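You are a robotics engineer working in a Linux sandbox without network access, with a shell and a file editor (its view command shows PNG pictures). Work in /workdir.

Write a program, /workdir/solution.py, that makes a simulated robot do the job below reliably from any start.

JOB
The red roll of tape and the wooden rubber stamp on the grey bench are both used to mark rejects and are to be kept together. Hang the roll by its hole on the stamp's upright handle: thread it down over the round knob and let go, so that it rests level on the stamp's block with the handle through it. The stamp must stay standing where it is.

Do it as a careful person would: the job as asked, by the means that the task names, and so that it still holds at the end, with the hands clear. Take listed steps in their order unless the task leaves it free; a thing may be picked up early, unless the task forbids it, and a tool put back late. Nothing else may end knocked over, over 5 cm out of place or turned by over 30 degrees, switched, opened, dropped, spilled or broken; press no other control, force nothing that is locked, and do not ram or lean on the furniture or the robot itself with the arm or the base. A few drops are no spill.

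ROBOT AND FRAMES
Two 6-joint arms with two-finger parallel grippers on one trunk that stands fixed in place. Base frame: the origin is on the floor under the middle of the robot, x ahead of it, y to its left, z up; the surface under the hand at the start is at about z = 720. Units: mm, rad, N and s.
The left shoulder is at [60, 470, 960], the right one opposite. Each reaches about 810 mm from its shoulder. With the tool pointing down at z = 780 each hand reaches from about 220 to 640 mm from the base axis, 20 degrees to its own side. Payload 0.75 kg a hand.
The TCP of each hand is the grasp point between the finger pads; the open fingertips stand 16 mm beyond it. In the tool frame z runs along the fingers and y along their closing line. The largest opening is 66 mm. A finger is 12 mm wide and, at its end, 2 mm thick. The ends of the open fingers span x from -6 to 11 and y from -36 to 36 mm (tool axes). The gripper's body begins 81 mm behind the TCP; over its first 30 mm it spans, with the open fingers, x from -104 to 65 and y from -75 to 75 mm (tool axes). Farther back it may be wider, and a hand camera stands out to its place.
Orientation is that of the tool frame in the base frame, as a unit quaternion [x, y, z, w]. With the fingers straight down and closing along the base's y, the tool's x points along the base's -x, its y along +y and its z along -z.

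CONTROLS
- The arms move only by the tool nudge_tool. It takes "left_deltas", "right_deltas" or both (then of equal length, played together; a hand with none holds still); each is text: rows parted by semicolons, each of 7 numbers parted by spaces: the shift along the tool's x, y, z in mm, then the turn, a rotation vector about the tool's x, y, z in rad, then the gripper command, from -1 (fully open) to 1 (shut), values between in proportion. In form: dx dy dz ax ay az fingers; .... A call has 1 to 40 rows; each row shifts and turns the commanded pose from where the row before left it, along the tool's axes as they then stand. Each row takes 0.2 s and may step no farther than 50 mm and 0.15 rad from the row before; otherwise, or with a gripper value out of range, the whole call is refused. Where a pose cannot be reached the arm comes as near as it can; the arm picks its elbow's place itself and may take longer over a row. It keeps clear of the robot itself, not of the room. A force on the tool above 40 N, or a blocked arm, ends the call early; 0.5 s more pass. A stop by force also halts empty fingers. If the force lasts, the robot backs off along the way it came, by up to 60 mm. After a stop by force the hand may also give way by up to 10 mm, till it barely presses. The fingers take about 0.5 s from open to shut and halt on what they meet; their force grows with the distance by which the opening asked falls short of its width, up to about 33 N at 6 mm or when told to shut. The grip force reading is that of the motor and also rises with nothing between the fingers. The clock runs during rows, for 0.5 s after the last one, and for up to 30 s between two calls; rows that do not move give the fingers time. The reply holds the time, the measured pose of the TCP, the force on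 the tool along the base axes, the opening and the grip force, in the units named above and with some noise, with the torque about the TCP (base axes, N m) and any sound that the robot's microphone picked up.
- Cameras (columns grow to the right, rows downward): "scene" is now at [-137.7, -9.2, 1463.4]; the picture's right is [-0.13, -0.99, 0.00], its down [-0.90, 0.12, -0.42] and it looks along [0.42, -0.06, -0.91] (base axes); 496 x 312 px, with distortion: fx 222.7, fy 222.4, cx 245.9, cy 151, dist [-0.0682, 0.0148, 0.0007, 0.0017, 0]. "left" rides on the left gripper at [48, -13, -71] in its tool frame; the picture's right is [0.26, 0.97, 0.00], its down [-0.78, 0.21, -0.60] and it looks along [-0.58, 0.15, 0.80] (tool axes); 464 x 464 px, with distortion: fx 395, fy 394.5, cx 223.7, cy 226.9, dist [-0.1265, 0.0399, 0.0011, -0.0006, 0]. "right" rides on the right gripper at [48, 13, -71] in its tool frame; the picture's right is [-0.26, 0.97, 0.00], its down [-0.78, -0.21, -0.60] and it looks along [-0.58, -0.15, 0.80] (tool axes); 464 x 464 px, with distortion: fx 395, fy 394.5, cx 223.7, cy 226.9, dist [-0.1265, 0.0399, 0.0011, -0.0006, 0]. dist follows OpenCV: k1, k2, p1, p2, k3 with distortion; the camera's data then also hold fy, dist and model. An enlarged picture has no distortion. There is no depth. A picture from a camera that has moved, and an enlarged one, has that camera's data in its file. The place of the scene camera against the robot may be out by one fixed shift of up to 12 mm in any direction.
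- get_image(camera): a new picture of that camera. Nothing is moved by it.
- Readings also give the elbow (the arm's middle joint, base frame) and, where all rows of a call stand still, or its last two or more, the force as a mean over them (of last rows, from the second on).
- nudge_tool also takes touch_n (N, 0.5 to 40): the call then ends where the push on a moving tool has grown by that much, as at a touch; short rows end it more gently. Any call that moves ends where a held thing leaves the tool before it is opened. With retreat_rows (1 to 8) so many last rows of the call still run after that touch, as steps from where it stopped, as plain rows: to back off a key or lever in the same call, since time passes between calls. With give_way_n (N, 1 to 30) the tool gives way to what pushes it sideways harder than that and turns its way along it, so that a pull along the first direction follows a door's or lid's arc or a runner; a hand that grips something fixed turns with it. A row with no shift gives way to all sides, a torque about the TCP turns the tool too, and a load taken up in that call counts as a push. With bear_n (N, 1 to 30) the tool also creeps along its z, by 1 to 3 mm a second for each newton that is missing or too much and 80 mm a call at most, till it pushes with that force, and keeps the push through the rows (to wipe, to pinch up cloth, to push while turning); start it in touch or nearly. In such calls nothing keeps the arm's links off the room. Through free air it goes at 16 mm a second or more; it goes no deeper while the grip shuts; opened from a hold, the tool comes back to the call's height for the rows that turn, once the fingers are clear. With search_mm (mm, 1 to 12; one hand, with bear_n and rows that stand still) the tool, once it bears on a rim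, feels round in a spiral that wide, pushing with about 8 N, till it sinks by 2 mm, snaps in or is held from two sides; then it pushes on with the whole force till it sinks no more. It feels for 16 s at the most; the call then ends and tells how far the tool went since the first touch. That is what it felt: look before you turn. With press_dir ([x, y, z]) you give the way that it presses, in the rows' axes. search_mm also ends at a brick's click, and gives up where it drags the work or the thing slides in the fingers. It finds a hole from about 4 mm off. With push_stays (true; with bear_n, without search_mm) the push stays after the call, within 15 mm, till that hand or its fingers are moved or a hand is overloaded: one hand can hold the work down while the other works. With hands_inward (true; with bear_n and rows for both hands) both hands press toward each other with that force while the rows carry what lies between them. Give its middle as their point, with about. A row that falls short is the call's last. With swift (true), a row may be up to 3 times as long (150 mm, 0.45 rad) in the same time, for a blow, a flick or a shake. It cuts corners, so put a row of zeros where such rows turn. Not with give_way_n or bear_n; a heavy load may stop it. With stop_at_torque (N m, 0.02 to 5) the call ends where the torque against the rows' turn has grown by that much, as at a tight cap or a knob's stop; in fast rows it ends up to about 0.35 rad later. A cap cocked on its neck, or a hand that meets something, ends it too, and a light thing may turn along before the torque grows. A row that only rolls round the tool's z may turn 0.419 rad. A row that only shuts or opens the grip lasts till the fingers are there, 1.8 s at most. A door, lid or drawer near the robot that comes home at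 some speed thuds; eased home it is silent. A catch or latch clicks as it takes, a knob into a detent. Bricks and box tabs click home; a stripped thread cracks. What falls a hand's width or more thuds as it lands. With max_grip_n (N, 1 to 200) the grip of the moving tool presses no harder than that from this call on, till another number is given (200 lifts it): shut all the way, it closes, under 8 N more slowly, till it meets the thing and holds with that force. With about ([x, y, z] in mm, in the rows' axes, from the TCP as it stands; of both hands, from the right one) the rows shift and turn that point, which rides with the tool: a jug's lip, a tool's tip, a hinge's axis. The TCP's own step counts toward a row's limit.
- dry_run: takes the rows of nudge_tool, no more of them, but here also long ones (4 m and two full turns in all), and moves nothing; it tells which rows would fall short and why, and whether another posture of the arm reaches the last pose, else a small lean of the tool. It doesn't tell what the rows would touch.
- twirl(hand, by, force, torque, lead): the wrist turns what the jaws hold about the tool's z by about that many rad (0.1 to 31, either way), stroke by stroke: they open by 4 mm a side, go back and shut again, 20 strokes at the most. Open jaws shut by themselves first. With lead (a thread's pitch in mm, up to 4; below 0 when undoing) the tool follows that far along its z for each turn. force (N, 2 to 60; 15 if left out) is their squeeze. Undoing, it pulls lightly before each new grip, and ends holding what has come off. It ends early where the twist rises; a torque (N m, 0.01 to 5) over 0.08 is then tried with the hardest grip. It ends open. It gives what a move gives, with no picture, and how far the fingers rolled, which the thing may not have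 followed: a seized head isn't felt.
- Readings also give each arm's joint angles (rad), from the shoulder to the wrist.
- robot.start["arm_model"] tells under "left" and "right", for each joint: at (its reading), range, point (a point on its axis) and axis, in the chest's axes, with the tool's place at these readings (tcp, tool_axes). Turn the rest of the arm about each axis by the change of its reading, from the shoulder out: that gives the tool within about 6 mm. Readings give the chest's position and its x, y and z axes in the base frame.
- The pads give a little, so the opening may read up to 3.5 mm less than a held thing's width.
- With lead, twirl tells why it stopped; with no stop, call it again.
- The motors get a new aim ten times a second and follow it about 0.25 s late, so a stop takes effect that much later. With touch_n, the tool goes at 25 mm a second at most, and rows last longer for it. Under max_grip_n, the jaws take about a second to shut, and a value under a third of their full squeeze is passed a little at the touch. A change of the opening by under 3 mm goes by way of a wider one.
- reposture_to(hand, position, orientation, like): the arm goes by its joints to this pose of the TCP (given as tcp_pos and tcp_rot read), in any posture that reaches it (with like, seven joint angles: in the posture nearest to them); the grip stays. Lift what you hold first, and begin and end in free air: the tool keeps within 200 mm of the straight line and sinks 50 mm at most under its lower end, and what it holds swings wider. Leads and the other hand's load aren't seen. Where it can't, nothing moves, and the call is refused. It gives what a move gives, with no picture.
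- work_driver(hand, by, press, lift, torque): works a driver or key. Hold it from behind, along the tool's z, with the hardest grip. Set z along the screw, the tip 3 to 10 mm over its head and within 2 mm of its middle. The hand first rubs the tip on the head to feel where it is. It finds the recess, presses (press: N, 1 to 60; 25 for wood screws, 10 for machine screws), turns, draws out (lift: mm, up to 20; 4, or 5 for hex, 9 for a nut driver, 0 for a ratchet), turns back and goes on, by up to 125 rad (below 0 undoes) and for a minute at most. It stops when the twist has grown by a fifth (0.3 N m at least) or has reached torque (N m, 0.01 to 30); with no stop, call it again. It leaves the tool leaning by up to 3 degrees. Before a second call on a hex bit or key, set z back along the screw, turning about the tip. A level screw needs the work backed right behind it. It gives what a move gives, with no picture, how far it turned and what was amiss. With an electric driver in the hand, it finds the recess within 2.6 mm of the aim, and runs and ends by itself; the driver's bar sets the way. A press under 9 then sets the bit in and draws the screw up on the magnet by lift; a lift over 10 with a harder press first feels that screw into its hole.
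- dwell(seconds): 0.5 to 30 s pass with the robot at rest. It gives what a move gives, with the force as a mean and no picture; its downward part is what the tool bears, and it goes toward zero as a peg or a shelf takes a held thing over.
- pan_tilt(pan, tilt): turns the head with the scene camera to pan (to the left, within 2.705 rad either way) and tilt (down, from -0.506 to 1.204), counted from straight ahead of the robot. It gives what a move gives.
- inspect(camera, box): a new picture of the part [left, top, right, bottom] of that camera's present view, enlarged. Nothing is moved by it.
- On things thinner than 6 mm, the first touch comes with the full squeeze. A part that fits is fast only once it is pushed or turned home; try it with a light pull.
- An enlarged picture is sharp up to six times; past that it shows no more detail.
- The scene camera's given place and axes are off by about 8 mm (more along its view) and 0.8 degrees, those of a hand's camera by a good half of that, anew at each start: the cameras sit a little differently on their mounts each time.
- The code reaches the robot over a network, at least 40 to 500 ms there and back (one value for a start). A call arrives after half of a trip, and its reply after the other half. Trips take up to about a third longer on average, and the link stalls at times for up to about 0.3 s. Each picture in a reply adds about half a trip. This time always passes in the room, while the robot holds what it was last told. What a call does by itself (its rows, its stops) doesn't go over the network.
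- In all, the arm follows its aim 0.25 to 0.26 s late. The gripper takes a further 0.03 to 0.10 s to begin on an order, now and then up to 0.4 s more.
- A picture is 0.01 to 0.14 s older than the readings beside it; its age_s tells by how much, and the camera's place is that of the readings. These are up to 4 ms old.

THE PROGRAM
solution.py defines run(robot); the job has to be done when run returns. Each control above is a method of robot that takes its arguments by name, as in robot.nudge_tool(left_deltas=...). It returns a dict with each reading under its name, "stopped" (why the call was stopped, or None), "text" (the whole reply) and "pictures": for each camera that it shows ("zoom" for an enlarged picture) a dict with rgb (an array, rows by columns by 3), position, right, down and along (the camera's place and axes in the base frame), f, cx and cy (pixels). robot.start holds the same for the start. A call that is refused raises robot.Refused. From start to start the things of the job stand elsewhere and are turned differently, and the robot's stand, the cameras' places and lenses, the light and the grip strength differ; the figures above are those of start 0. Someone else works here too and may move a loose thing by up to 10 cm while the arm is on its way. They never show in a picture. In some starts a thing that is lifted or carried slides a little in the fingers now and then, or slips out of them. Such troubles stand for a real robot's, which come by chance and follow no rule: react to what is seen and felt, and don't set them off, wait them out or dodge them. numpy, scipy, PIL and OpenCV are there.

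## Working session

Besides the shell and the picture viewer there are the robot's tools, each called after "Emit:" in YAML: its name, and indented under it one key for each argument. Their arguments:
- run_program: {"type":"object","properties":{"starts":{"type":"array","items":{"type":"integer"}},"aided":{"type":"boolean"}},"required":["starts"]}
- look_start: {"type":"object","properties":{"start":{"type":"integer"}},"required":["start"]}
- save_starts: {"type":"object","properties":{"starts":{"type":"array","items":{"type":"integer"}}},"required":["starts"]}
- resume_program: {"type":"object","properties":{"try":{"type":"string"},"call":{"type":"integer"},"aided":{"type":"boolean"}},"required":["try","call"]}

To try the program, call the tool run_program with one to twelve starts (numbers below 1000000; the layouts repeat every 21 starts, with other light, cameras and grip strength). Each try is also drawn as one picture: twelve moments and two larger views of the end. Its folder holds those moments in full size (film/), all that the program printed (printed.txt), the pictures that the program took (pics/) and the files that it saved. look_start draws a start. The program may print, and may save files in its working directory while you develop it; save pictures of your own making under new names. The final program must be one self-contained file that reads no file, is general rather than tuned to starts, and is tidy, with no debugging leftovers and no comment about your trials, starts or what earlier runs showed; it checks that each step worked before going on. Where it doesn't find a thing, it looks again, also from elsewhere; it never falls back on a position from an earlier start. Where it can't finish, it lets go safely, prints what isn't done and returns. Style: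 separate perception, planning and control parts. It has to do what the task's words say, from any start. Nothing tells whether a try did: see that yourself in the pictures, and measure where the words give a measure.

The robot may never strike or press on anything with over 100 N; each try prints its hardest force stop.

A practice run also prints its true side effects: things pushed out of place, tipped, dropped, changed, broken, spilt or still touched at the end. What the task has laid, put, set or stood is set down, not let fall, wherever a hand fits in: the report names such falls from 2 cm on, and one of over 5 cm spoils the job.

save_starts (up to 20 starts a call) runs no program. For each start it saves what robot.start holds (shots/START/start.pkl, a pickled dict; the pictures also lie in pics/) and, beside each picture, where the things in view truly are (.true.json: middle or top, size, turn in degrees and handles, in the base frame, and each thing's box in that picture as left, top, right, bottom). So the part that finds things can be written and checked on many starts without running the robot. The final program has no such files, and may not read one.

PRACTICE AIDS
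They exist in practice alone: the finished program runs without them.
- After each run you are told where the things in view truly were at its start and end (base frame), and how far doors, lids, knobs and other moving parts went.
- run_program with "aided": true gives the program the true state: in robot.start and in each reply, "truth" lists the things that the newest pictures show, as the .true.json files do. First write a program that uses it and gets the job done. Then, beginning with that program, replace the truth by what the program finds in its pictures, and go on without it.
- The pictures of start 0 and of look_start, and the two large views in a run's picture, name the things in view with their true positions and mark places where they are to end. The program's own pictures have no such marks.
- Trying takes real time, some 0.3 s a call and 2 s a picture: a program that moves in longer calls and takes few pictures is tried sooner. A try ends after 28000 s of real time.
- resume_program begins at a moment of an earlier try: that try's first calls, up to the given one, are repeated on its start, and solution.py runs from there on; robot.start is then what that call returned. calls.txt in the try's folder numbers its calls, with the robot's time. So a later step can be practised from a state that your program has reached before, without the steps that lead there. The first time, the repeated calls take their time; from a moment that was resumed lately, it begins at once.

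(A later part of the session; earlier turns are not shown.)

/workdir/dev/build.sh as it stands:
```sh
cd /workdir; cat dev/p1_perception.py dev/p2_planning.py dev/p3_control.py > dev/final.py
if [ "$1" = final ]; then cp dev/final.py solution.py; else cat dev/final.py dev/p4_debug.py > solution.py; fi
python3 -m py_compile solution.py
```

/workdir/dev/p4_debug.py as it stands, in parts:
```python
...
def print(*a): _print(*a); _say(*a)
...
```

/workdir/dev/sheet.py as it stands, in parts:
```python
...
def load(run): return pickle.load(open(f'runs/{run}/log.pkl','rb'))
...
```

Emit:
resume_program:
  try: "032_start134"
  call: 107

```text
start 134: the program ran to its end; ended at 173 s after 1 calls; force stops 0; side effects: marking tape is still touched; picture: runs/035_start134/film.png
truly, at the start (base frame, mm): roll of marking tape middle [248.0, -205.0, 729.0], turned -162.0 degrees; rubber stamp middle [333.0, 123.0, 759.0], turned 61.0 degrees; lid middle [543.0, 210.0, 930.0], turned -70.0 degrees; small white cup middle [443.0, 50.0, 759.0], turned -90.0 degrees; water bottle middle [543.0, 210.0, 826.0], turned -70.0 degrees; battery pack middle [483.0, -50.0, 731.0], turned -80.0 degrees; test button middle [492.0, -340.0, 772.0], slid to -0.0 (shut 0.0, open 4.0); circuit board middle [443.0, -170.0, 729.0], turned -86.0 degrees; flash button middle [492.0, -390.0, 772.0], slid to -0.0 (shut 0.0, open 4.0); battery pack middle [613.0, 15.0, 731.0], turned -95.0 degrees; hex key middle [518.0, -210.0, 722.0], turned -85.0 degrees; aluminium plate middle [433.0, 320.0, 721.0], turned -96.0 degrees; aluminium plate middle [533.0, 340.0, 721.0], turned -82.0 degrees; tester lid middle [628.0, -420.0, 800.0], turned to -0.0 degrees (shut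 0.0, open 100.0); circuit board middle [683.0, 100.0, 729.0], turned 3.0 degrees; tester lid clamp middle [571.0, -518.0, 817.0], turned to 90.0 degrees (shut 0.0, open 90.0)
truly, at the end (base frame, mm): roll of marking tape middle [334.0, 117.0, 746.0], turned 58.0 degrees; rubber stamp middle [333.0, 123.0, 759.0], turned 61.0 degrees; small white cup middle [449.0, 47.0, 759.0], turned -92.0 degrees; battery pack middle [483.0, -50.0, 731.0], turned -80.0 degrees; water bottle middle [543.0, 210.0, 826.0], turned -70.0 degrees; aluminium plate middle [433.0, 320.0, 721.0], turned -96.0 degrees; battery pack middle [613.0, 15.0, 731.0], turned -95.0 degrees; lid middle [543.0, 210.0, 930.0], turned -70.0 degrees; flash button middle [492.0, -390.0, 772.0], slid to -0.0 (shut 0.0, open 4.0); test button middle [492.0, -340.0, 772.0], slid to -0.0 (shut 0.0, open 4.0); circuit board middle [443.0, -170.0, 729.0], turned -86.0 degrees; aluminium plate middle [533.0, 340.0, 721.0], turned -82.0 degrees; circuit board middle [683.0, 100.0, 729.0], turned 3.0 degrees; tester lid clamp middle [571.0, -518.0, 817.0], turned to 90.0 degrees (shut 0.0, open 90.0); hex key middle [518.0, -210.0, 722.0], turned -85.0 degrees; tester lid middle [628.0, -420.0, 800.0], turned to -0.0 degrees (shut 0.0, open 100.0)
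truly, parts that move: test button slides from 0 (shut) to 4 (open) mm: -0 at the start, -0 to -0 on the way, -0 at the end; flash button slides from 0 (shut) to 4 (open) mm: -0 at the start, -0 to -0 on the way, -0 at the end; tester lid turns from 0 (shut) to 100 (open) degrees: -0 at the start, -0 to -0 on the way, -0 at the end; tester lid clamp turns from 0 (shut) to 90 (open) degrees: 90 at the start, 90 to 90 on the way, 90 at the end
[365.7, 91.3, 755.2] [0.851, 0.501, -0.08, -0.133] 22.1 [0.5, -2.9, -8.6]
[329.5, -373.5, 998.5] [-0.001, 1.0, 0.022, 0.022] 66.0 [1.5, 0.7, -0.3]
```

View /workdir/runs/034_start134/film.png

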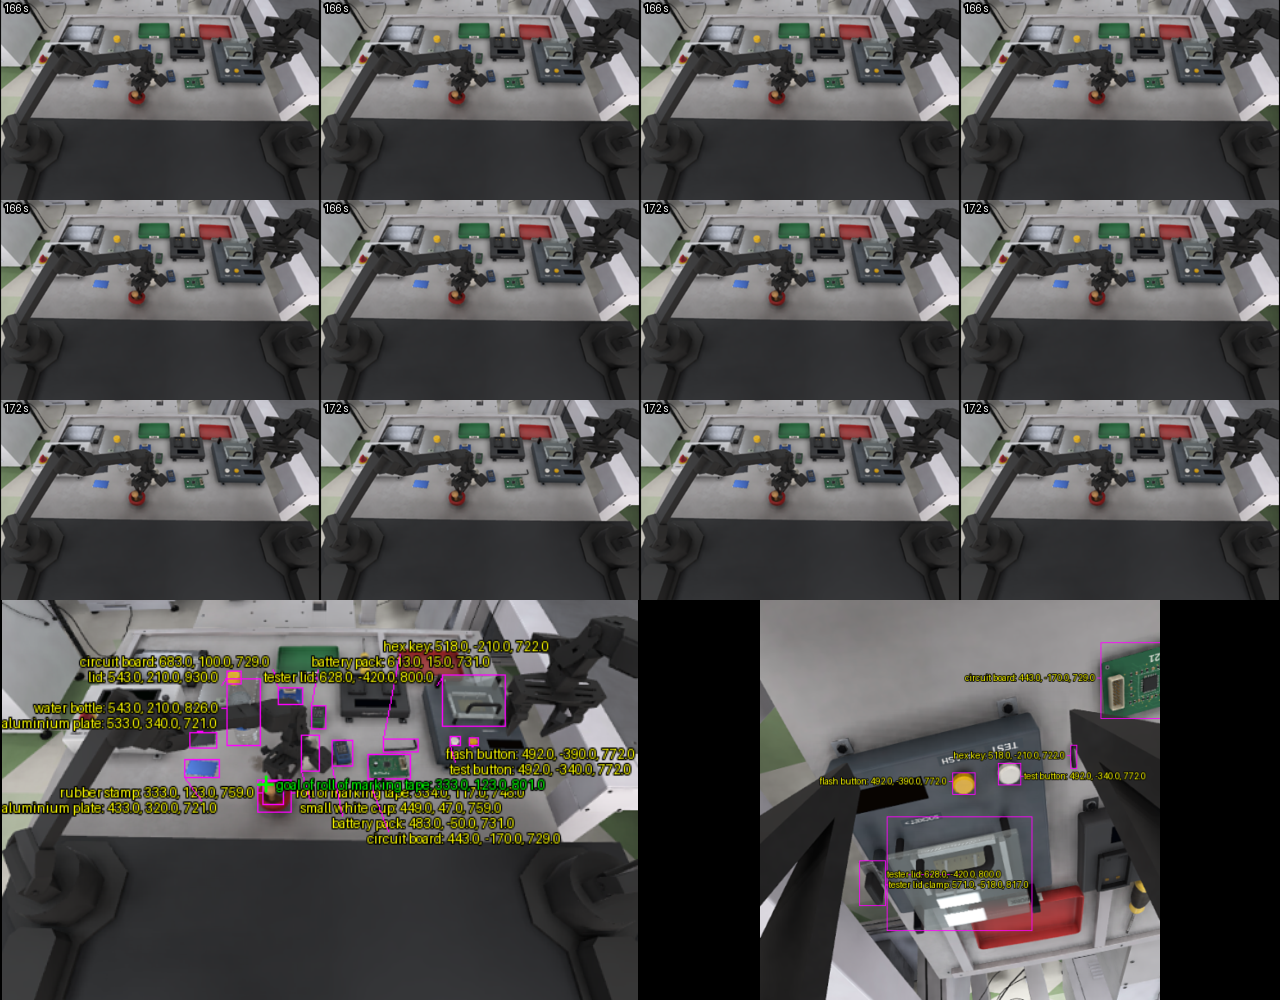

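Emit:
resume_program:
  try: "032_start134"
  call: 108

```text
start 134: the program ran to its end; ended at 176 s after 1 calls; force stops 0; side effects: none; picture: runs/036_start134/film.png
truly, at the start (base frame, mm): roll of marking tape middle [248.0, -205.0, 729.0], turned -162.0 degrees; rubber stamp middle [333.0, 123.0, 759.0], turned 61.0 degrees; lid middle [543.0, 210.0, 930.0], turned -70.0 degrees; small white cup middle [443.0, 50.0, 759.0], turned -90.0 degrees; water bottle middle [543.0, 210.0, 826.0], turned -70.0 degrees; battery pack middle [483.0, -50.0, 731.0], turned -80.0 degrees; test button middle [492.0, -340.0, 772.0], slid to -0.0 (shut 0.0, open 4.0); circuit board middle [443.0, -170.0, 729.0], turned -86.0 degrees; flash button middle [492.0, -390.0, 772.0], slid to -0.0 (shut 0.0, open 4.0); battery pack middle [613.0, 15.0, 731.0], turned -95.0 degrees; hex key middle [518.0, -210.0, 722.0], turned -85.0 degrees; aluminium plate middle [433.0, 320.0, 721.0], turned -96.0 degrees; aluminium plate middle [533.0, 340.0, 721.0], turned -82.0 degrees; tester lid middle [628.0, -420.0, 800.0], turned to -0.0 degrees (shut 0.0, open 100.0); circuit board middle [683.0, 100.0, 729.0], turned 3.0 degrees; tester lid clamp middle [571.0, -518.0, 817.0], turned to 90.0 degrees (shut 0.0, open 90.0)
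truly, at the end (base frame, mm): roll of marking tape middle [334.0, 117.0, 746.0], turned 59.0 degrees; rubber stamp middle [333.0, 123.0, 759.0], turned 61.0 degrees; small white cup middle [449.0, 47.0, 759.0], turned -92.0 degrees; battery pack middle [483.0, -50.0, 731.0], turned -80.0 degrees; water bottle middle [543.0, 210.0, 826.0], turned -70.0 degrees; aluminium plate middle [433.0, 320.0, 721.0], turned -96.0 degrees; lid middle [543.0, 210.0, 930.0], turned -70.0 degrees; battery pack middle [613.0, 15.0, 731.0], turned -95.0 degrees; flash button middle [492.0, -390.0, 772.0], slid to -0.0 (shut 0.0, open 4.0); test button middle [492.0, -340.0, 772.0], slid to -0.0 (shut 0.0, open 4.0); circuit board middle [443.0, -170.0, 729.0], turned -86.0 degrees; aluminium plate middle [533.0, 340.0, 721.0], turned -82.0 degrees; tester lid clamp middle [571.0, -518.0, 817.0], turned to 90.0 degrees (shut 0.0, open 90.0); hex key middle [518.0, -210.0, 722.0], turned -85.0 degrees; tester lid middle [628.0, -420.0, 800.0], turned to -0.0 degrees (shut 0.0, open 100.0); sprung pin bed middle [630.0, -420.0, 768.0], slid to -0.0 (shut 0.0, open 1.0)
truly, parts that move: test button slides from 0 (shut) to 4 (open) mm: -0 at the start, -0 to -0 on the way, -0 at the end; flash button slides from 0 (shut) to 4 (open) mm: -0 at the start, -0 to -0 on the way, -0 at the end; tester lid turns from 0 (shut) to 100 (open) degrees: -0 at the start, -0 to -0 on the way, -0 at the end; tester lid clamp turns from 0 (shut) to 90 (open) degrees: 90 at the start, 90 to 90 on the way, 90 at the end; sprung pin bed slides from 0 (shut) to 1 (open) mm: -0 at the start, -0 to -0 on the way, -0 at the end
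[367.3, 90.7, 776.6] [0.852, 0.499, -0.081, -0.132] 22.1 [3.8, -4.8, -7.9]
[329.4, -373.5, 998.5] [-0.001, 1.0, 0.022, 0.022] 66.0 [1.5, 2.0, -0.4]
```

```bash
cd /workdir; python3 - <<'E'
from PIL import Image, ImageDraw
names=['108','113','115','117','120','122','124','126','137','147','152','180']
W=464
im=Image.new('RGB',(W*4,W*3))
for i,n in enumerate(names):
    p=Image.open(f'runs/032_start134/pics/{n}_left.png').convert('RGB').point(lambda v:min(255,int(v*1.5)))
    ImageDraw.Draw(p).text((5,5),n,fill=(255,255,0))
    im.paste(p,((i%4)*W,(i//4)*W))
im.save('pics/s134b.png')
E
```

```text
(no output)
```

View /workdir/pics/s134b.png

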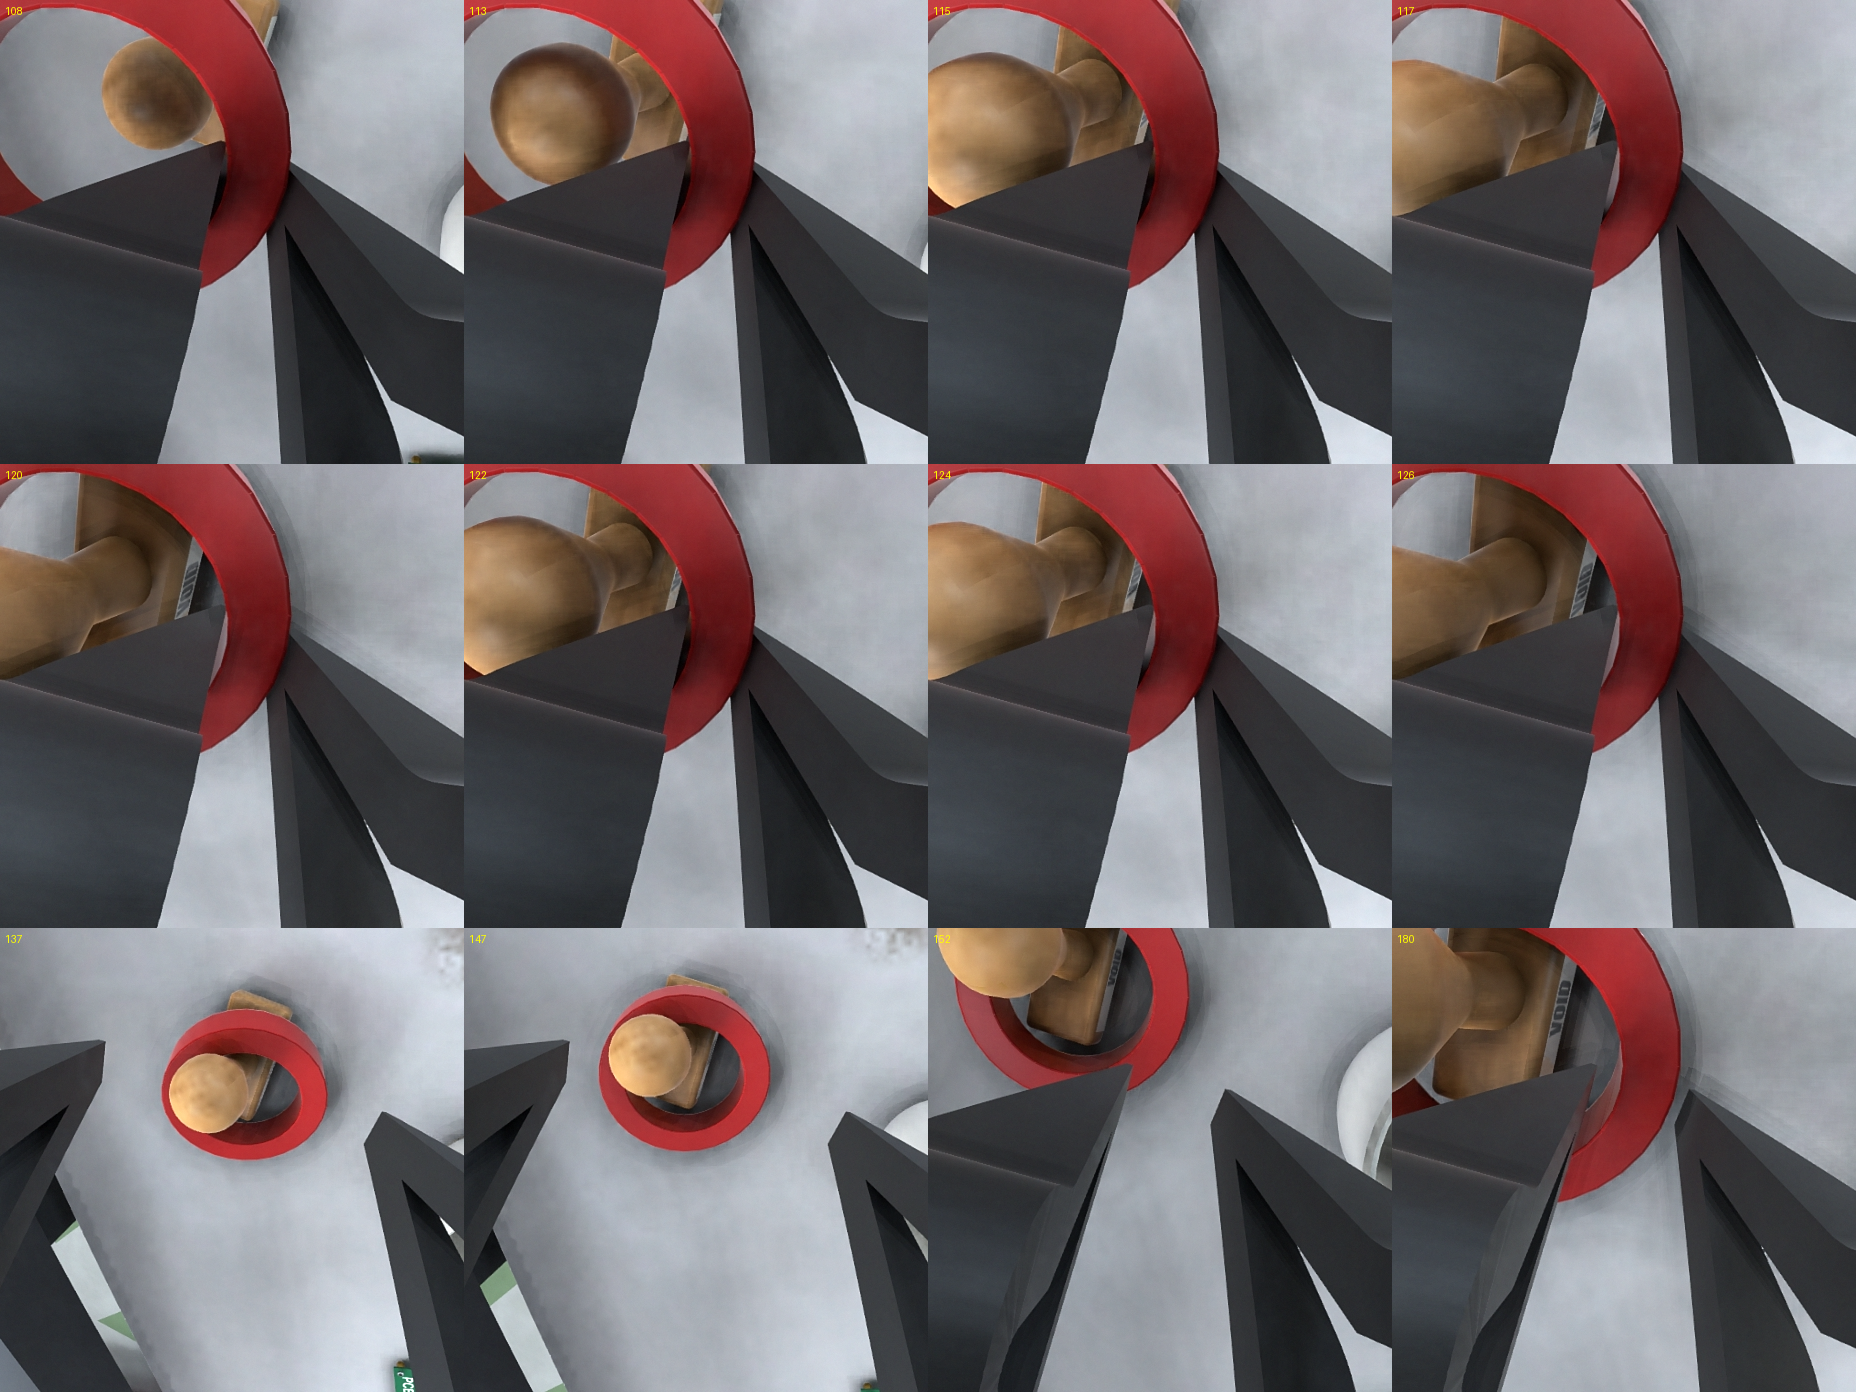

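```bash
cd /workdir; cat > solution.py <<'E'
def run(robot):
    r = robot.dwell(seconds=12)
    for s in ("left",): print(r[s+"_tcp_pos"], r[s+"_tcp_rot"], r[s+"_grip_width"], r[s+"_contact_force"])
E
```

```text
(no output)
```

Emit:
resume_program:
  try: "032_start134"
  call: 108

```text
start 134: the program ran to its end; ended at 187 s after 1 calls; force stops 0; side effects: none; picture: runs/037_start134/film.png
truly, at the start (base frame, mm): roll of marking tape middle [248.0, -205.0, 729.0], turned -162.0 degrees; rubber stamp middle [333.0, 123.0, 759.0], turned 61.0 degrees; lid middle [543.0, 210.0, 930.0], turned -70.0 degrees; small white cup middle [443.0, 50.0, 759.0], turned -90.0 degrees; water bottle middle [543.0, 210.0, 826.0], turned -70.0 degrees; battery pack middle [483.0, -50.0, 731.0], turned -80.0 degrees; test button middle [492.0, -340.0, 772.0], slid to -0.0 (shut 0.0, open 4.0); circuit board middle [443.0, -170.0, 729.0], turned -86.0 degrees; flash button middle [492.0, -390.0, 772.0], slid to -0.0 (shut 0.0, open 4.0); battery pack middle [613.0, 15.0, 731.0], turned -95.0 degrees; hex key middle [518.0, -210.0, 722.0], turned -85.0 degrees; aluminium plate middle [433.0, 320.0, 721.0], turned -96.0 degrees; aluminium plate middle [533.0, 340.0, 721.0], turned -82.0 degrees; tester lid middle [628.0, -420.0, 800.0], turned to -0.0 degrees (shut 0.0, open 100.0); circuit board middle [683.0, 100.0, 729.0], turned 3.0 degrees; tester lid clamp middle [571.0, -518.0, 817.0], turned to 90.0 degrees (shut 0.0, open 90.0)
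truly, at the end (base frame, mm): roll of marking tape middle [334.0, 117.0, 746.0], turned 59.0 degrees; rubber stamp middle [333.0, 123.0, 759.0], turned 61.0 degrees; small white cup middle [449.0, 47.0, 759.0], turned -92.0 degrees; battery pack middle [483.0, -50.0, 731.0], turned -80.0 degrees; water bottle middle [543.0, 210.0, 826.0], turned -70.0 degrees; aluminium plate middle [433.0, 320.0, 721.0], turned -96.0 degrees; lid middle [543.0, 210.0, 930.0], turned -70.0 degrees; battery pack middle [613.0, 15.0, 731.0], turned -95.0 degrees; flash button middle [492.0, -390.0, 772.0], slid to -0.0 (shut 0.0, open 4.0); test button middle [492.0, -340.0, 772.0], slid to -0.0 (shut 0.0, open 4.0); circuit board middle [443.0, -170.0, 729.0], turned -86.0 degrees; aluminium plate middle [533.0, 340.0, 721.0], turned -82.0 degrees; tester lid clamp middle [571.0, -518.0, 817.0], turned to 90.0 degrees (shut 0.0, open 90.0); hex key middle [518.0, -210.0, 722.0], turned -85.0 degrees; tester lid middle [628.0, -420.0, 800.0], turned to -0.0 degrees (shut 0.0, open 100.0); sprung pin bed middle [630.0, -420.0, 768.0], slid to -0.0 (shut 0.0, open 1.0)
truly, parts that move: test button slides from 0 (shut) to 4 (open) mm: -0 at the start, -0 to -0 on the way, -0 at the end; flash button slides from 0 (shut) to 4 (open) mm: -0 at the start, -0 to -0 on the way, -0 at the end; tester lid turns from 0 (shut) to 100 (open) degrees: -0 at the start, -0 to -0 on the way, -0 at the end; tester lid clamp turns from 0 (shut) to 90 (open) degrees: 90 at the start, 90 to 90 on the way, 90 at the end; sprung pin bed slides from 0 (shut) to 1 (open) mm: -0 at the start, -0 to -0 on the way, -0 at the end
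[369.0, 89.7, 780.5] [0.853, 0.5, -0.081, -0.128] 22.1 [5.8, -6.5, -5.8]
```

```bash
cd /workdir; sed -n 103,120p runs/032_start134/calls.txt; cat > solution.py <<'E'
def run(robot):
    r = robot.dwell(seconds=0.5)
    for s in ("left",): print(r[s+"_tcp_pos"], r[s+"_tcp_rot"], r[s+"_grip_width"], r[s+"_contact_force"])
E
```

```text
103 169.9 s nudge_tool
104 170.2 s get_image
105 172.3 s nudge_tool
106 173.8 s nudge_tool
107 175.5 s nudge_tool
108 177.6 s nudge_tool
109 179.8 s nudge_tool
110 181.9 s nudge_tool
111 183.6 s nudge_tool
112 185.6 s nudge_tool
113 185.9 s get_image
114 188.2 s nudge_tool
115 188.6 s get_image
116 192.0 s nudge_tool
117 192.4 s get_image
118 194.7 s nudge_tool
119 195.0 s get_image
120 198.3 s nudge_tool
```

Emit:
resume_program:
  try: "032_start134"
  call: 109

```text
start 134: the program ran to its end; ended at 178 s after 1 calls; force stops 0; side effects: none; picture: runs/038_start134/film.png
truly, at the start (base frame, mm): roll of marking tape middle [248.0, -205.0, 729.0], turned -162.0 degrees; rubber stamp middle [333.0, 123.0, 759.0], turned 61.0 degrees; lid middle [543.0, 210.0, 930.0], turned -70.0 degrees; small white cup middle [443.0, 50.0, 759.0], turned -90.0 degrees; water bottle middle [543.0, 210.0, 826.0], turned -70.0 degrees; battery pack middle [483.0, -50.0, 731.0], turned -80.0 degrees; test button middle [492.0, -340.0, 772.0], slid to -0.0 (shut 0.0, open 4.0); circuit board middle [443.0, -170.0, 729.0], turned -86.0 degrees; flash button middle [492.0, -390.0, 772.0], slid to -0.0 (shut 0.0, open 4.0); battery pack middle [613.0, 15.0, 731.0], turned -95.0 degrees; hex key middle [518.0, -210.0, 722.0], turned -85.0 degrees; aluminium plate middle [433.0, 320.0, 721.0], turned -96.0 degrees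; aluminium plate middle [533.0, 340.0, 721.0], turned -82.0 degrees; tester lid middle [628.0, -420.0, 800.0], turned to -0.0 degrees (shut 0.0, open 100.0); circuit board middle [683.0, 100.0, 729.0], turned 3.0 degrees; tester lid clamp middle [571.0, -518.0, 817.0], turned to 90.0 degrees (shut 0.0, open 90.0)
truly, at the end (base frame, mm): roll of marking tape middle [334.0, 117.0, 746.0], turned 59.0 degrees; rubber stamp middle [333.0, 123.0, 759.0], turned 61.0 degrees; small white cup middle [449.0, 47.0, 759.0], turned -92.0 degrees; battery pack middle [483.0, -50.0, 731.0], turned -80.0 degrees; water bottle middle [543.0, 210.0, 826.0], turned -70.0 degrees; lid middle [543.0, 210.0, 930.0], turned -70.0 degrees; aluminium plate middle [433.0, 320.0, 721.0], turned -96.0 degrees; battery pack middle [613.0, 15.0, 731.0], turned -95.0 degrees; flash button middle [492.0, -390.0, 772.0], slid to -0.0 (shut 0.0, open 4.0); test button middle [492.0, -340.0, 772.0], slid to -0.0 (shut 0.0, open 4.0); circuit board middle [443.0, -170.0, 729.0], turned -86.0 degrees; aluminium plate middle [533.0, 340.0, 721.0], turned -82.0 degrees; tester lid clamp middle [571.0, -518.0, 817.0], turned to 90.0 degrees (shut 0.0, open 90.0); hex key middle [518.0, -210.0, 722.0], turned -85.0 degrees; tester lid middle [628.0, -420.0, 800.0], turned to -0.0 degrees (shut 0.0, open 100.0); sprung pin bed middle [630.0, -420.0, 768.0], slid to -0.0 (shut 0.0, open 1.0)
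truly, parts that move: test button slides from 0 (shut) to 4 (open) mm: -0 at the start, -0 to -0 on the way, -0 at the end; flash button slides from 0 (shut) to 4 (open) mm: -0 at the start, -0 to -0 on the way, -0 at the end; tester lid turns from 0 (shut) to 100 (open) degrees: -0 at the start, -0 to -0 on the way, -0 at the end; tester lid clamp turns from 0 (shut) to 90 (open) degrees: 90 at the start, 90 to 90 on the way, 90 at the end; sprung pin bed slides from 0 (shut) to 1 (open) mm: -0 at the start, -0 to -0 on the way, -0 at the end
[372.5, 88.0, 804.5] [0.852, 0.499, -0.082, -0.132] 22.1 [1.2, -1.8, -7.9]
```

Emit:
resume_program:
  try: "032_start134"
  call: 111

```text
start 134: the program ran to its end; ended at 181 s after 1 calls; force stops 0; side effects: none; picture: runs/039_start134/film.png
truly, at the start (base frame, mm): roll of marking tape middle [248.0, -205.0, 729.0], turned -162.0 degrees; rubber stamp middle [333.0, 123.0, 759.0], turned 61.0 degrees; lid middle [543.0, 210.0, 930.0], turned -70.0 degrees; small white cup middle [443.0, 50.0, 759.0], turned -90.0 degrees; water bottle middle [543.0, 210.0, 826.0], turned -70.0 degrees; battery pack middle [483.0, -50.0, 731.0], turned -80.0 degrees; test button middle [492.0, -340.0, 772.0], slid to -0.0 (shut 0.0, open 4.0); circuit board middle [443.0, -170.0, 729.0], turned -86.0 degrees; flash button middle [492.0, -390.0, 772.0], slid to -0.0 (shut 0.0, open 4.0); battery pack middle [613.0, 15.0, 731.0], turned -95.0 degrees; hex key middle [518.0, -210.0, 722.0], turned -85.0 degrees; aluminium plate middle [433.0, 320.0, 721.0], turned -96.0 degrees; aluminium plate middle [533.0, 340.0, 721.0], turned -82.0 degrees; tester lid middle [628.0, -420.0, 800.0], turned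 to -0.0 degrees (shut 0.0, open 100.0); circuit board middle [683.0, 100.0, 729.0], turned 3.0 degrees; tester lid clamp middle [571.0, -518.0, 817.0], turned to 90.0 degrees (shut 0.0, open 90.0)
truly, at the end (base frame, mm): roll of marking tape middle [334.0, 117.0, 746.0], turned 59.0 degrees; rubber stamp middle [333.0, 123.0, 759.0], turned 61.0 degrees; small white cup middle [449.0, 47.0, 759.0], turned -92.0 degrees; water bottle middle [543.0, 210.0, 826.0], turned -70.0 degrees; battery pack middle [483.0, -50.0, 731.0], turned -80.0 degrees; aluminium plate middle [433.0, 320.0, 721.0], turned -96.0 degrees; flash button middle [492.0, -390.0, 772.0], slid to -0.0 (shut 0.0, open 4.0); test button middle [492.0, -340.0, 772.0], slid to -0.0 (shut 0.0, open 4.0); circuit board middle [443.0, -170.0, 729.0], turned -86.0 degrees; aluminium plate middle [533.0, 340.0, 721.0], turned -82.0 degrees; tester lid clamp middle [571.0, -518.0, 817.0], turned to 90.0 degrees (shut 0.0, open 90.0); tester lid middle [628.0, -420.0, 800.0], turned to -0.0 degrees (shut 0.0, open 100.0); hex key middle [518.0, -210.0, 722.0], turned -85.0 degrees; sprung pin bed middle [630.0, -420.0, 768.0], slid to -0.0 (shut 0.0, open 1.0); kitchen scale middle [753.0, 290.0, 729.0], turned -90.0 degrees
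truly, parts that move: test button slides from 0 (shut) to 4 (open) mm: -0 at the start, -0 to -0 on the way, -0 at the end; flash button slides from 0 (shut) to 4 (open) mm: -0 at the start, -0 to -0 on the way, -0 at the end; tester lid turns from 0 (shut) to 100 (open) degrees: -0 at the start, -0 to -0 on the way, -0 at the end; tester lid clamp turns from 0 (shut) to 90 (open) degrees: 90 at the start, 90 to 90 on the way, 90 at the end; sprung pin bed slides from 0 (shut) to 1 (open) mm: -0 at the start, -0 to -0 on the way, -0 at the end
[373.6, 86.9, 863.8] [0.851, 0.502, -0.081, -0.133] 65.7 [-1.5, 1.4, -6.8]
```

Emit:
resume_program:
  try: "032_start134"
  call: 113

```text
start 134: the program ran to its end; ended at 184 s after 1 calls; force stops 0; side effects: none; picture: runs/040_start134/film.png
truly, at the start (base frame, mm): roll of marking tape middle [248.0, -205.0, 729.0], turned -162.0 degrees; rubber stamp middle [333.0, 123.0, 759.0], turned 61.0 degrees; lid middle [543.0, 210.0, 930.0], turned -70.0 degrees; small white cup middle [443.0, 50.0, 759.0], turned -90.0 degrees; water bottle middle [543.0, 210.0, 826.0], turned -70.0 degrees; battery pack middle [483.0, -50.0, 731.0], turned -80.0 degrees; test button middle [492.0, -340.0, 772.0], slid to -0.0 (shut 0.0, open 4.0); circuit board middle [443.0, -170.0, 729.0], turned -86.0 degrees; flash button middle [492.0, -390.0, 772.0], slid to -0.0 (shut 0.0, open 4.0); battery pack middle [613.0, 15.0, 731.0], turned -95.0 degrees; hex key middle [518.0, -210.0, 722.0], turned -85.0 degrees; aluminium plate middle [433.0, 320.0, 721.0], turned -96.0 degrees; aluminium plate middle [533.0, 340.0, 721.0], turned -82.0 degrees; tester lid middle [628.0, -420.0, 800.0], turned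 to -0.0 degrees (shut 0.0, open 100.0); circuit board middle [683.0, 100.0, 729.0], turned 3.0 degrees; tester lid clamp middle [571.0, -518.0, 817.0], turned to 90.0 degrees (shut 0.0, open 90.0)
truly, at the end (base frame, mm): roll of marking tape middle [334.0, 117.0, 746.0], turned 59.0 degrees; rubber stamp middle [333.0, 123.0, 759.0], turned 61.0 degrees; small white cup middle [449.0, 47.0, 759.0], turned -92.0 degrees; water bottle middle [543.0, 210.0, 826.0], turned -70.0 degrees; aluminium plate middle [433.0, 320.0, 721.0], turned -96.0 degrees; battery pack middle [483.0, -50.0, 731.0], turned -80.0 degrees; flash button middle [492.0, -390.0, 772.0], slid to -0.0 (shut 0.0, open 4.0); test button middle [492.0, -340.0, 772.0], slid to -0.0 (shut 0.0, open 4.0); aluminium plate middle [533.0, 340.0, 721.0], turned -82.0 degrees; battery pack middle [613.0, 15.0, 731.0], turned -95.0 degrees; tester lid clamp middle [571.0, -518.0, 817.0], turned to 90.0 degrees (shut 0.0, open 90.0); circuit board middle [683.0, 100.0, 729.0], turned 3.0 degrees; circuit board middle [443.0, -170.0, 729.0], turned -86.0 degrees; tester lid middle [628.0, -420.0, 800.0], turned to -0.0 degrees (shut 0.0, open 100.0); hex key middle [518.0, -210.0, 722.0], turned -85.0 degrees; sprung pin bed middle [630.0, -420.0, 768.0], slid to -0.0 (shut 0.0, open 1.0)
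truly, parts that move: test button slides from 0 (shut) to 4 (open) mm: -0 at the start, -0 to -0 on the way, -0 at the end; flash button slides from 0 (shut) to 4 (open) mm: -0 at the start, -0 to -0 on the way, -0 at the end; tester lid turns from 0 (shut) to 100 (open) degrees: -0 at the start, -0 to -0 on the way, -0 at the end; tester lid clamp turns from 0 (shut) to 90 (open) degrees: 90 at the start, 90 to 90 on the way, 90 at the end; sprung pin bed slides from 0 (shut) to 1 (open) mm: -0 at the start, -0 to -0 on the way, -0 at the end
[372.2, 132.6, 851.3] [0.85, 0.504, -0.079, -0.13] 65.7 [14.9, -15.3, -4.8]
```

```bash
cd /workdir; sh dev/build.sh; ls shots | tr '\n' ' '; ls shots/8 shots/8/pics; python3 - <<'E'
import json,glob
f=glob.glob('shots/8/pics/*scene*.true.json')[0]
d=json.load(open(f)); print(type(d)); print(json.dumps(d)[:1500])
E
```

```text
0 1 10 11 12 13 14 15 16 17 18 19 2 20 21 22 23 24 25 26 27 28 29 3 30 31 32 33 34 35 36 37 38 39 4 5 6 7 8 9 shots/8:
pics
start.pkl

shots/8/pics:
000_left.json
000_left.png
000_left.true.json
000_right.json
000_right.png
000_right.true.json
000_scene.json
000_scene.png
000_scene.true.json
<class 'dict'>
{"time_s": 0.0, "things": [{"name": "roll of marking tape", "centre": [248.0, -205.0, 729.0], "size": [80.0, 80.0, 18.0], "yaw": -162.0, "tilt": 0, "foot_top_z": [720.0, 738.0], "box": [299, 112, 326, 129]}, {"name": "rubber stamp", "centre": [333.0, 123.0, 759.0], "size": [62.0, 32.0, 78.0], "yaw": 61.0, "tilt": 0, "foot_top_z": [720.0, 798.0], "handles": [[333.0, 123.0, 781.0]], "box": [197, 88, 218, 111]}, {"name": "lid", "centre": [543.0, 210.0, 930.0], "size": [32.0, 32.0, 13.0], "yaw": -70.0, "tilt": 0, "foot_top_z": [923.0, 936.0], "box": [166, 1, 178, 11]}, {"name": "small white cup", "centre":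 [443.0, 50.0, 759.0], "size": [72.0, 70.0, 78.0], "yaw": -90.0, "tilt": 0, "foot_top_z": [720.0, 798.0], "box": [218, 53, 241, 83]}, {"name": "water bottle", "centre": [543.0, 210.0, 826.0], "size": [64.0, 64.0, 213.0], "yaw": -70.0, "tilt": 0, "foot_top_z": [720.0, 933.0], "box": [166, 8, 196, 63]}, {"name": "battery pack", "centre": [483.0, -50.0, 731.0], "size": [38.0, 70.0, 22.0], "yaw": -80.0, "tilt": 0, "foot_top_z": [720.0, 742.0], "box": [252, 55, 267, 76]}, {"name": "test button", "centre": [492.0, -340.0, 772.0], "handles": [[492.0, -340.0, 777.0]], "moves": "slides", "axis": [0.0, 0.0, -1.0], "now": -0.0, "shut_open": [0.0, 4.0], "box": [343, 51, 351, 58]}, {"name": "circuit board", "centre": [443.0, -170.0, 729.0], "size": [100.0, 70.0, 19.0], "yaw": -86.0, "tilt": 0, "foot_top_z": [720.0, 738.0], "box": [279, 66, 312, 85]}, {"name": "flash button", "centre": [492.0
```

Emit:
run_program:
  starts: [134,138,125]
  aided: true

```text
start 134: the program ran to its end; ended at 153 s after 89 calls; force stops 0; side effects: none; picture: runs/041_start134/film.png
truly, at the start (base frame, mm): roll of marking tape middle [248.0, -205.0, 729.0], turned -162.0 degrees; rubber stamp middle [333.0, 123.0, 759.0], turned 61.0 degrees; lid middle [543.0, 210.0, 930.0], turned -70.0 degrees; small white cup middle [443.0, 50.0, 759.0], turned -90.0 degrees; water bottle middle [543.0, 210.0, 826.0], turned -70.0 degrees; battery pack middle [483.0, -50.0, 731.0], turned -80.0 degrees; test button middle [492.0, -340.0, 772.0], slid to -0.0 (shut 0.0, open 4.0); circuit board middle [443.0, -170.0, 729.0], turned -86.0 degrees; flash button middle [492.0, -390.0, 772.0], slid to -0.0 (shut 0.0, open 4.0); battery pack middle [613.0, 15.0, 731.0], turned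 -95.0 degrees; hex key middle [518.0, -210.0, 722.0], turned -85.0 degrees; aluminium plate middle [433.0, 320.0, 721.0], turned -96.0 degrees; aluminium plate middle [533.0, 340.0, 721.0], turned -82.0 degrees; tester lid middle [628.0, -420.0, 800.0], turned to -0.0 degrees (shut 0.0, open 100.0); circuit board middle [683.0, 100.0, 729.0], turned 3.0 degrees; tester lid clamp middle [571.0, -518.0, 817.0], turned to 90.0 degrees (shut 0.0, open 90.0)
truly, at the end (base frame, mm): roll of marking tape middle [335.0, 121.0, 746.0], turned 49.0 degrees; rubber stamp middle [333.0, 123.0, 759.0], turned 61.0 degrees; lid middle [543.0, 210.0, 930.0], turned -70.0 degrees; flash button middle [492.0, -390.0, 772.0], slid to -0.0 (shut 0.0, open 4.0); test button middle [492.0, -340.0, 772.0], slid to -0.0 (shut 0.0, open 4.0); aluminium plate middle [433.0, 320.0, 721.0], turned -96.0 degrees; inspect button middle [550.0, 470.0, 787.0], slid to -0.0 (shut 0.0, open 4.0); water bottle middle [543.0, 210.0, 826.0], turned -70.0 degrees; tester lid clamp middle [571.0, -518.0, 817.0], turned to 90.0 degrees (shut 0.0, open 90.0); aluminium plate middle [533.0, 340.0, 721.0], turned -82.0 degrees; engrave button middle [550.0, 550.0, 787.0], slid to -0.0 (shut 0.0, open 4.0); circuit board middle [443.0, -170.0, 729.0], turned -86.0 degrees; hex key middle [518.0, -210.0, 722.0], turned -85.0 degrees; tester lid middle [628.0, -420.0, 800.0], turned to -0.0 degrees (shut 0.0, open 100.0); reset button middle [630.0, 445.0, 787.0], slid to -0.0 (shut 0.0, open 4.0); sprung pin bed middle [630.0, -420.0, 768.0], slid to -0.0 (shut 0.0, open 1.0)
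truly, parts that move: test button slides from 0 (shut) to 4 (open) mm: -0 at the start, -0 to -0 on the way, -0 at the end; flash button slides from 0 (shut) to 4 (open) mm: -0 at the start, -0 to -0 on the way, -0 at the end; tester lid turns from 0 (shut) to 100 (open) degrees: -0 at the start, -0 to -0 on the way, -0 at the end; tester lid clamp turns from 0 (shut) to 90 (open) degrees: 90 at the start, 90 to 90 on the way, 90 at the end; inspect button slides from 0 (shut) to 4 (open) mm: -0 at the start, -0 to -0 on the way, -0 at the end; kitchen scale tare button slides from 0 (shut) to 2 (open) mm: -0 at the start, -0 to -0 on the way, -0 at the end; sprung pin bed slides from 0 (shut) to 1 (open) mm: -0 at the start, -0 to -0 on the way, -0 at the end; engrave button slides from 0 (shut) to 4 (open) mm: -0 at the start, -0 to -0 on the way, -0 at the end
Done: the roll rests level on the stamp's block, with the handle through it.

start 138: the program ran to its end; ended at 72 s after 52 calls; force stops 0; side effects: none; picture: runs/041_start138/film.png
truly, at the start (base frame, mm): roll of marking tape middle [267.0, -228.0, 729.0], turned -167.0 degrees; rubber stamp middle [330.0, 3.0, 759.0], turned 143.0 degrees; lid middle [554.0, 160.0, 930.0], turned -70.0 degrees; small white cup middle [454.0, 0.0, 759.0], turned -90.0 degrees; flash button middle [442.0, -440.0, 772.0], slid to -0.0 (shut 0.0, open 4.0); test button middle [442.0, -390.0, 772.0], slid to -0.0 (shut 0.0, open 4.0); tester lid clamp middle [521.0, -568.0, 817.0], turned to 90.0 degrees (shut 0.0, open 90.0); tester lid middle [578.0, -470.0, 800.0], turned to -0.0 degrees (shut 0.0, open 100.0); water bottle middle [554.0, 160.0, 826.0], turned -70.0 degrees; battery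 pack middle [494.0, -100.0, 731.0], turned -80.0 degrees; sprung pin bed middle [580.0, -470.0, 768.0], slid to -0.0 (shut 0.0, open 1.0); hex key middle [529.0, -260.0, 722.0], turned -85.0 degrees; aluminium plate middle [444.0, 270.0, 721.0], turned -96.0 degrees; circuit board middle [454.0, -220.0, 729.0], turned -86.0 degrees; battery pack middle [624.0, -35.0, 731.0], turned -95.0 degrees; aluminium plate middle [544.0, 290.0, 721.0], turned -82.0 degrees
truly, at the end (base frame, mm): roll of marking tape middle [327.0, 0.0, 746.0], turned 94.0 degrees; rubber stamp middle [330.0, 3.0, 759.0], turned 143.0 degrees; test button middle [442.0, -390.0, 772.0], slid to -0.0 (shut 0.0, open 4.0); flash button middle [442.0, -440.0, 772.0], slid to -0.0 (shut 0.0, open 4.0); inspect button middle [500.0, 420.0, 787.0], slid to -0.0 (shut 0.0, open 4.0); engrave button middle [500.0, 500.0, 787.0], slid to -0.0 (shut 0.0, open 4.0); aluminium plate middle [444.0, 270.0, 721.0], turned -96.0 degrees; lid middle [554.0, 160.0, 930.0], turned -70.0 degrees; reset button middle [580.0, 395.0, 787.0], slid to -0.0 (shut 0.0, open 4.0); circuit board middle [454.0, -220.0, 729.0], turned -86.0 degrees; tester lid clamp middle [521.0, -568.0, 817.0], turned to 90.0 degrees (shut 0.0, open 90.0); tester lid middle [578.0, -470.0, 800.0], turned to -0.0 degrees (shut 0.0, open 100.0); main switch middle [500.0, 600.0, 791.0], turned to 0.0 degrees (shut 0.0, open 90.0); hex key middle [529.0, -260.0, 722.0], turned -85.0 degrees; sprung pin bed middle [580.0, -470.0, 768.0], slid to -0.0 (shut 0.0, open 1.0); aluminium plate middle [544.0, 290.0, 721.0], turned -82.0 degrees
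truly, parts that move: flash button slides from 0 (shut) to 4 (open) mm: -0 at the start, -0 to -0 on the way, -0 at the end; test button slides from 0 (shut) to 4 (open) mm: -0 at the start, -0 to -0 on the way, -0 at the end; tester lid clamp turns from 0 (shut) to 90 (open) degrees: 90 at the start, 90 to 90 on the way, 90 at the end; tester lid turns from 0 (shut) to 100 (open) degrees: -0 at the start, -0 to -0 on the way, -0 at the end; sprung pin bed slides from 0 (shut) to 1 (open) mm: -0 at the start, -0 to -0 on the way, -0 at the end; inspect button slides from 0 (shut) to 4 (open) mm: -0 at the start, -0 to -0 on the way, -0 at the end; reset button slides from 0 (shut) to 4 (open) mm: -0 at the start, -0 to -0 on the way, -0 at the end; engrave button slides from 0 (shut) to 4 (open) mm: -0 at the start, -0 to -0 on the way, -0 at the end
Done: the roll rests level on the stamp's block, with the handle through it.

start 125: the program ran to its end; ended at 98 s after 68 calls; force stops 0; side effects: none; picture: runs/041_start125/film.png
truly, at the start (base frame, mm): roll of marking tape middle [295.0, -200.0, 729.0], turned -67.0 degrees; rubber stamp middle [416.0, 88.0, 759.0], turned -73.0 degrees; circuit board middle [493.0, -170.0, 729.0], turned -86.0 degrees; test button middle [542.0, -340.0, 772.0], slid to -0.0 (shut 0.0, open 4.0); lid middle [593.0, 210.0, 930.0], turned -70.0 degrees; flash button middle [542.0, -390.0, 772.0], slid to -0.0 (shut 0.0, open 4.0); hex key middle [568.0, -210.0, 722.0], turned -85.0 degrees; small white cup middle [493.0, 50.0, 759.0], turned -90.0 degrees; battery pack middle [533.0, -50.0, 731.0], turned -80.0 degrees; water bottle middle [593.0, 210.0, 826.0], turned -70.0 degrees; tester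 lid middle [678.0, -420.0, 800.0], turned to -0.0 degrees (shut 0.0, open 100.0)
truly, at the end (base frame, mm): roll of marking tape middle [415.0, 85.0, 746.0], turned 157.0 degrees; rubber stamp middle [416.0, 88.0, 759.0], turned -73.0 degrees; flash button middle [542.0, -390.0, 772.0], slid to -0.0 (shut 0.0, open 4.0); test button middle [542.0, -340.0, 772.0], slid to -0.0 (shut 0.0, open 4.0); aluminium plate middle [483.0, 320.0, 721.0], turned -96.0 degrees; lid middle [593.0, 210.0, 930.0], turned -70.0 degrees; inspect button middle [600.0, 470.0, 787.0], slid to -0.0 (shut 0.0, open 4.0); water bottle middle [593.0, 210.0, 826.0], turned -70.0 degrees; tester lid clamp middle [621.0, -518.0, 817.0], turned to 90.0 degrees (shut 0.0, open 90.0); circuit board middle [493.0, -170.0, 729.0], turned -86.0 degrees; aluminium plate middle [583.0, 340.0, 721.0], turned -82.0 degrees; engrave button middle [600.0, 550.0, 787.0], slid to -0.0 (shut 0.0, open 4.0); hex key middle [568.0, -210.0, 722.0], turned -85.0 degrees; tester lid middle [678.0, -420.0, 800.0], turned to -0.0 degrees (shut 0.0, open 100.0); reset button middle [680.0, 445.0, 787.0], slid to -0.0 (shut 0.0, open 4.0); sprung pin bed middle [680.0, -420.0, 768.0], slid to -0.0 (shut 0.0, open 1.0)
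truly, parts that move: test button slides from 0 (shut) to 4 (open) mm: -0 at the start, -0 to -0 on the way, -0 at the end; flash button slides from 0 (shut) to 4 (open) mm: -0 at the start, -0 to -0 on the way, -0 at the end; tester lid turns from 0 (shut) to 100 (open) degrees: -0 at the start, -0 to -0 on the way, -0 at the end; inspect button slides from 0 (shut) to 4 (open) mm: -0 at the start, -0 to -0 on the way, -0 at the end; engrave button slides from 0 (shut) to 4 (open) mm: -0 at the start, -0 to -0 on the way, -0 at the end; reset button slides from 0 (shut) to 4 (open) mm: -0 at the start, -0 to -0 on the way, -0 at the end; main switch turns from 0 (shut) to 90 (open) degrees: 0 at the start, 0 to 0 on the way, 0 at the end; tester lid clamp turns from 0 (shut) to 90 (open) degrees: 90 at the start, 90 to 90 on the way, 90 at the end
Setback: the roll has moved.
Done: the roll rests level on the stamp's block, with the handle through it.
```

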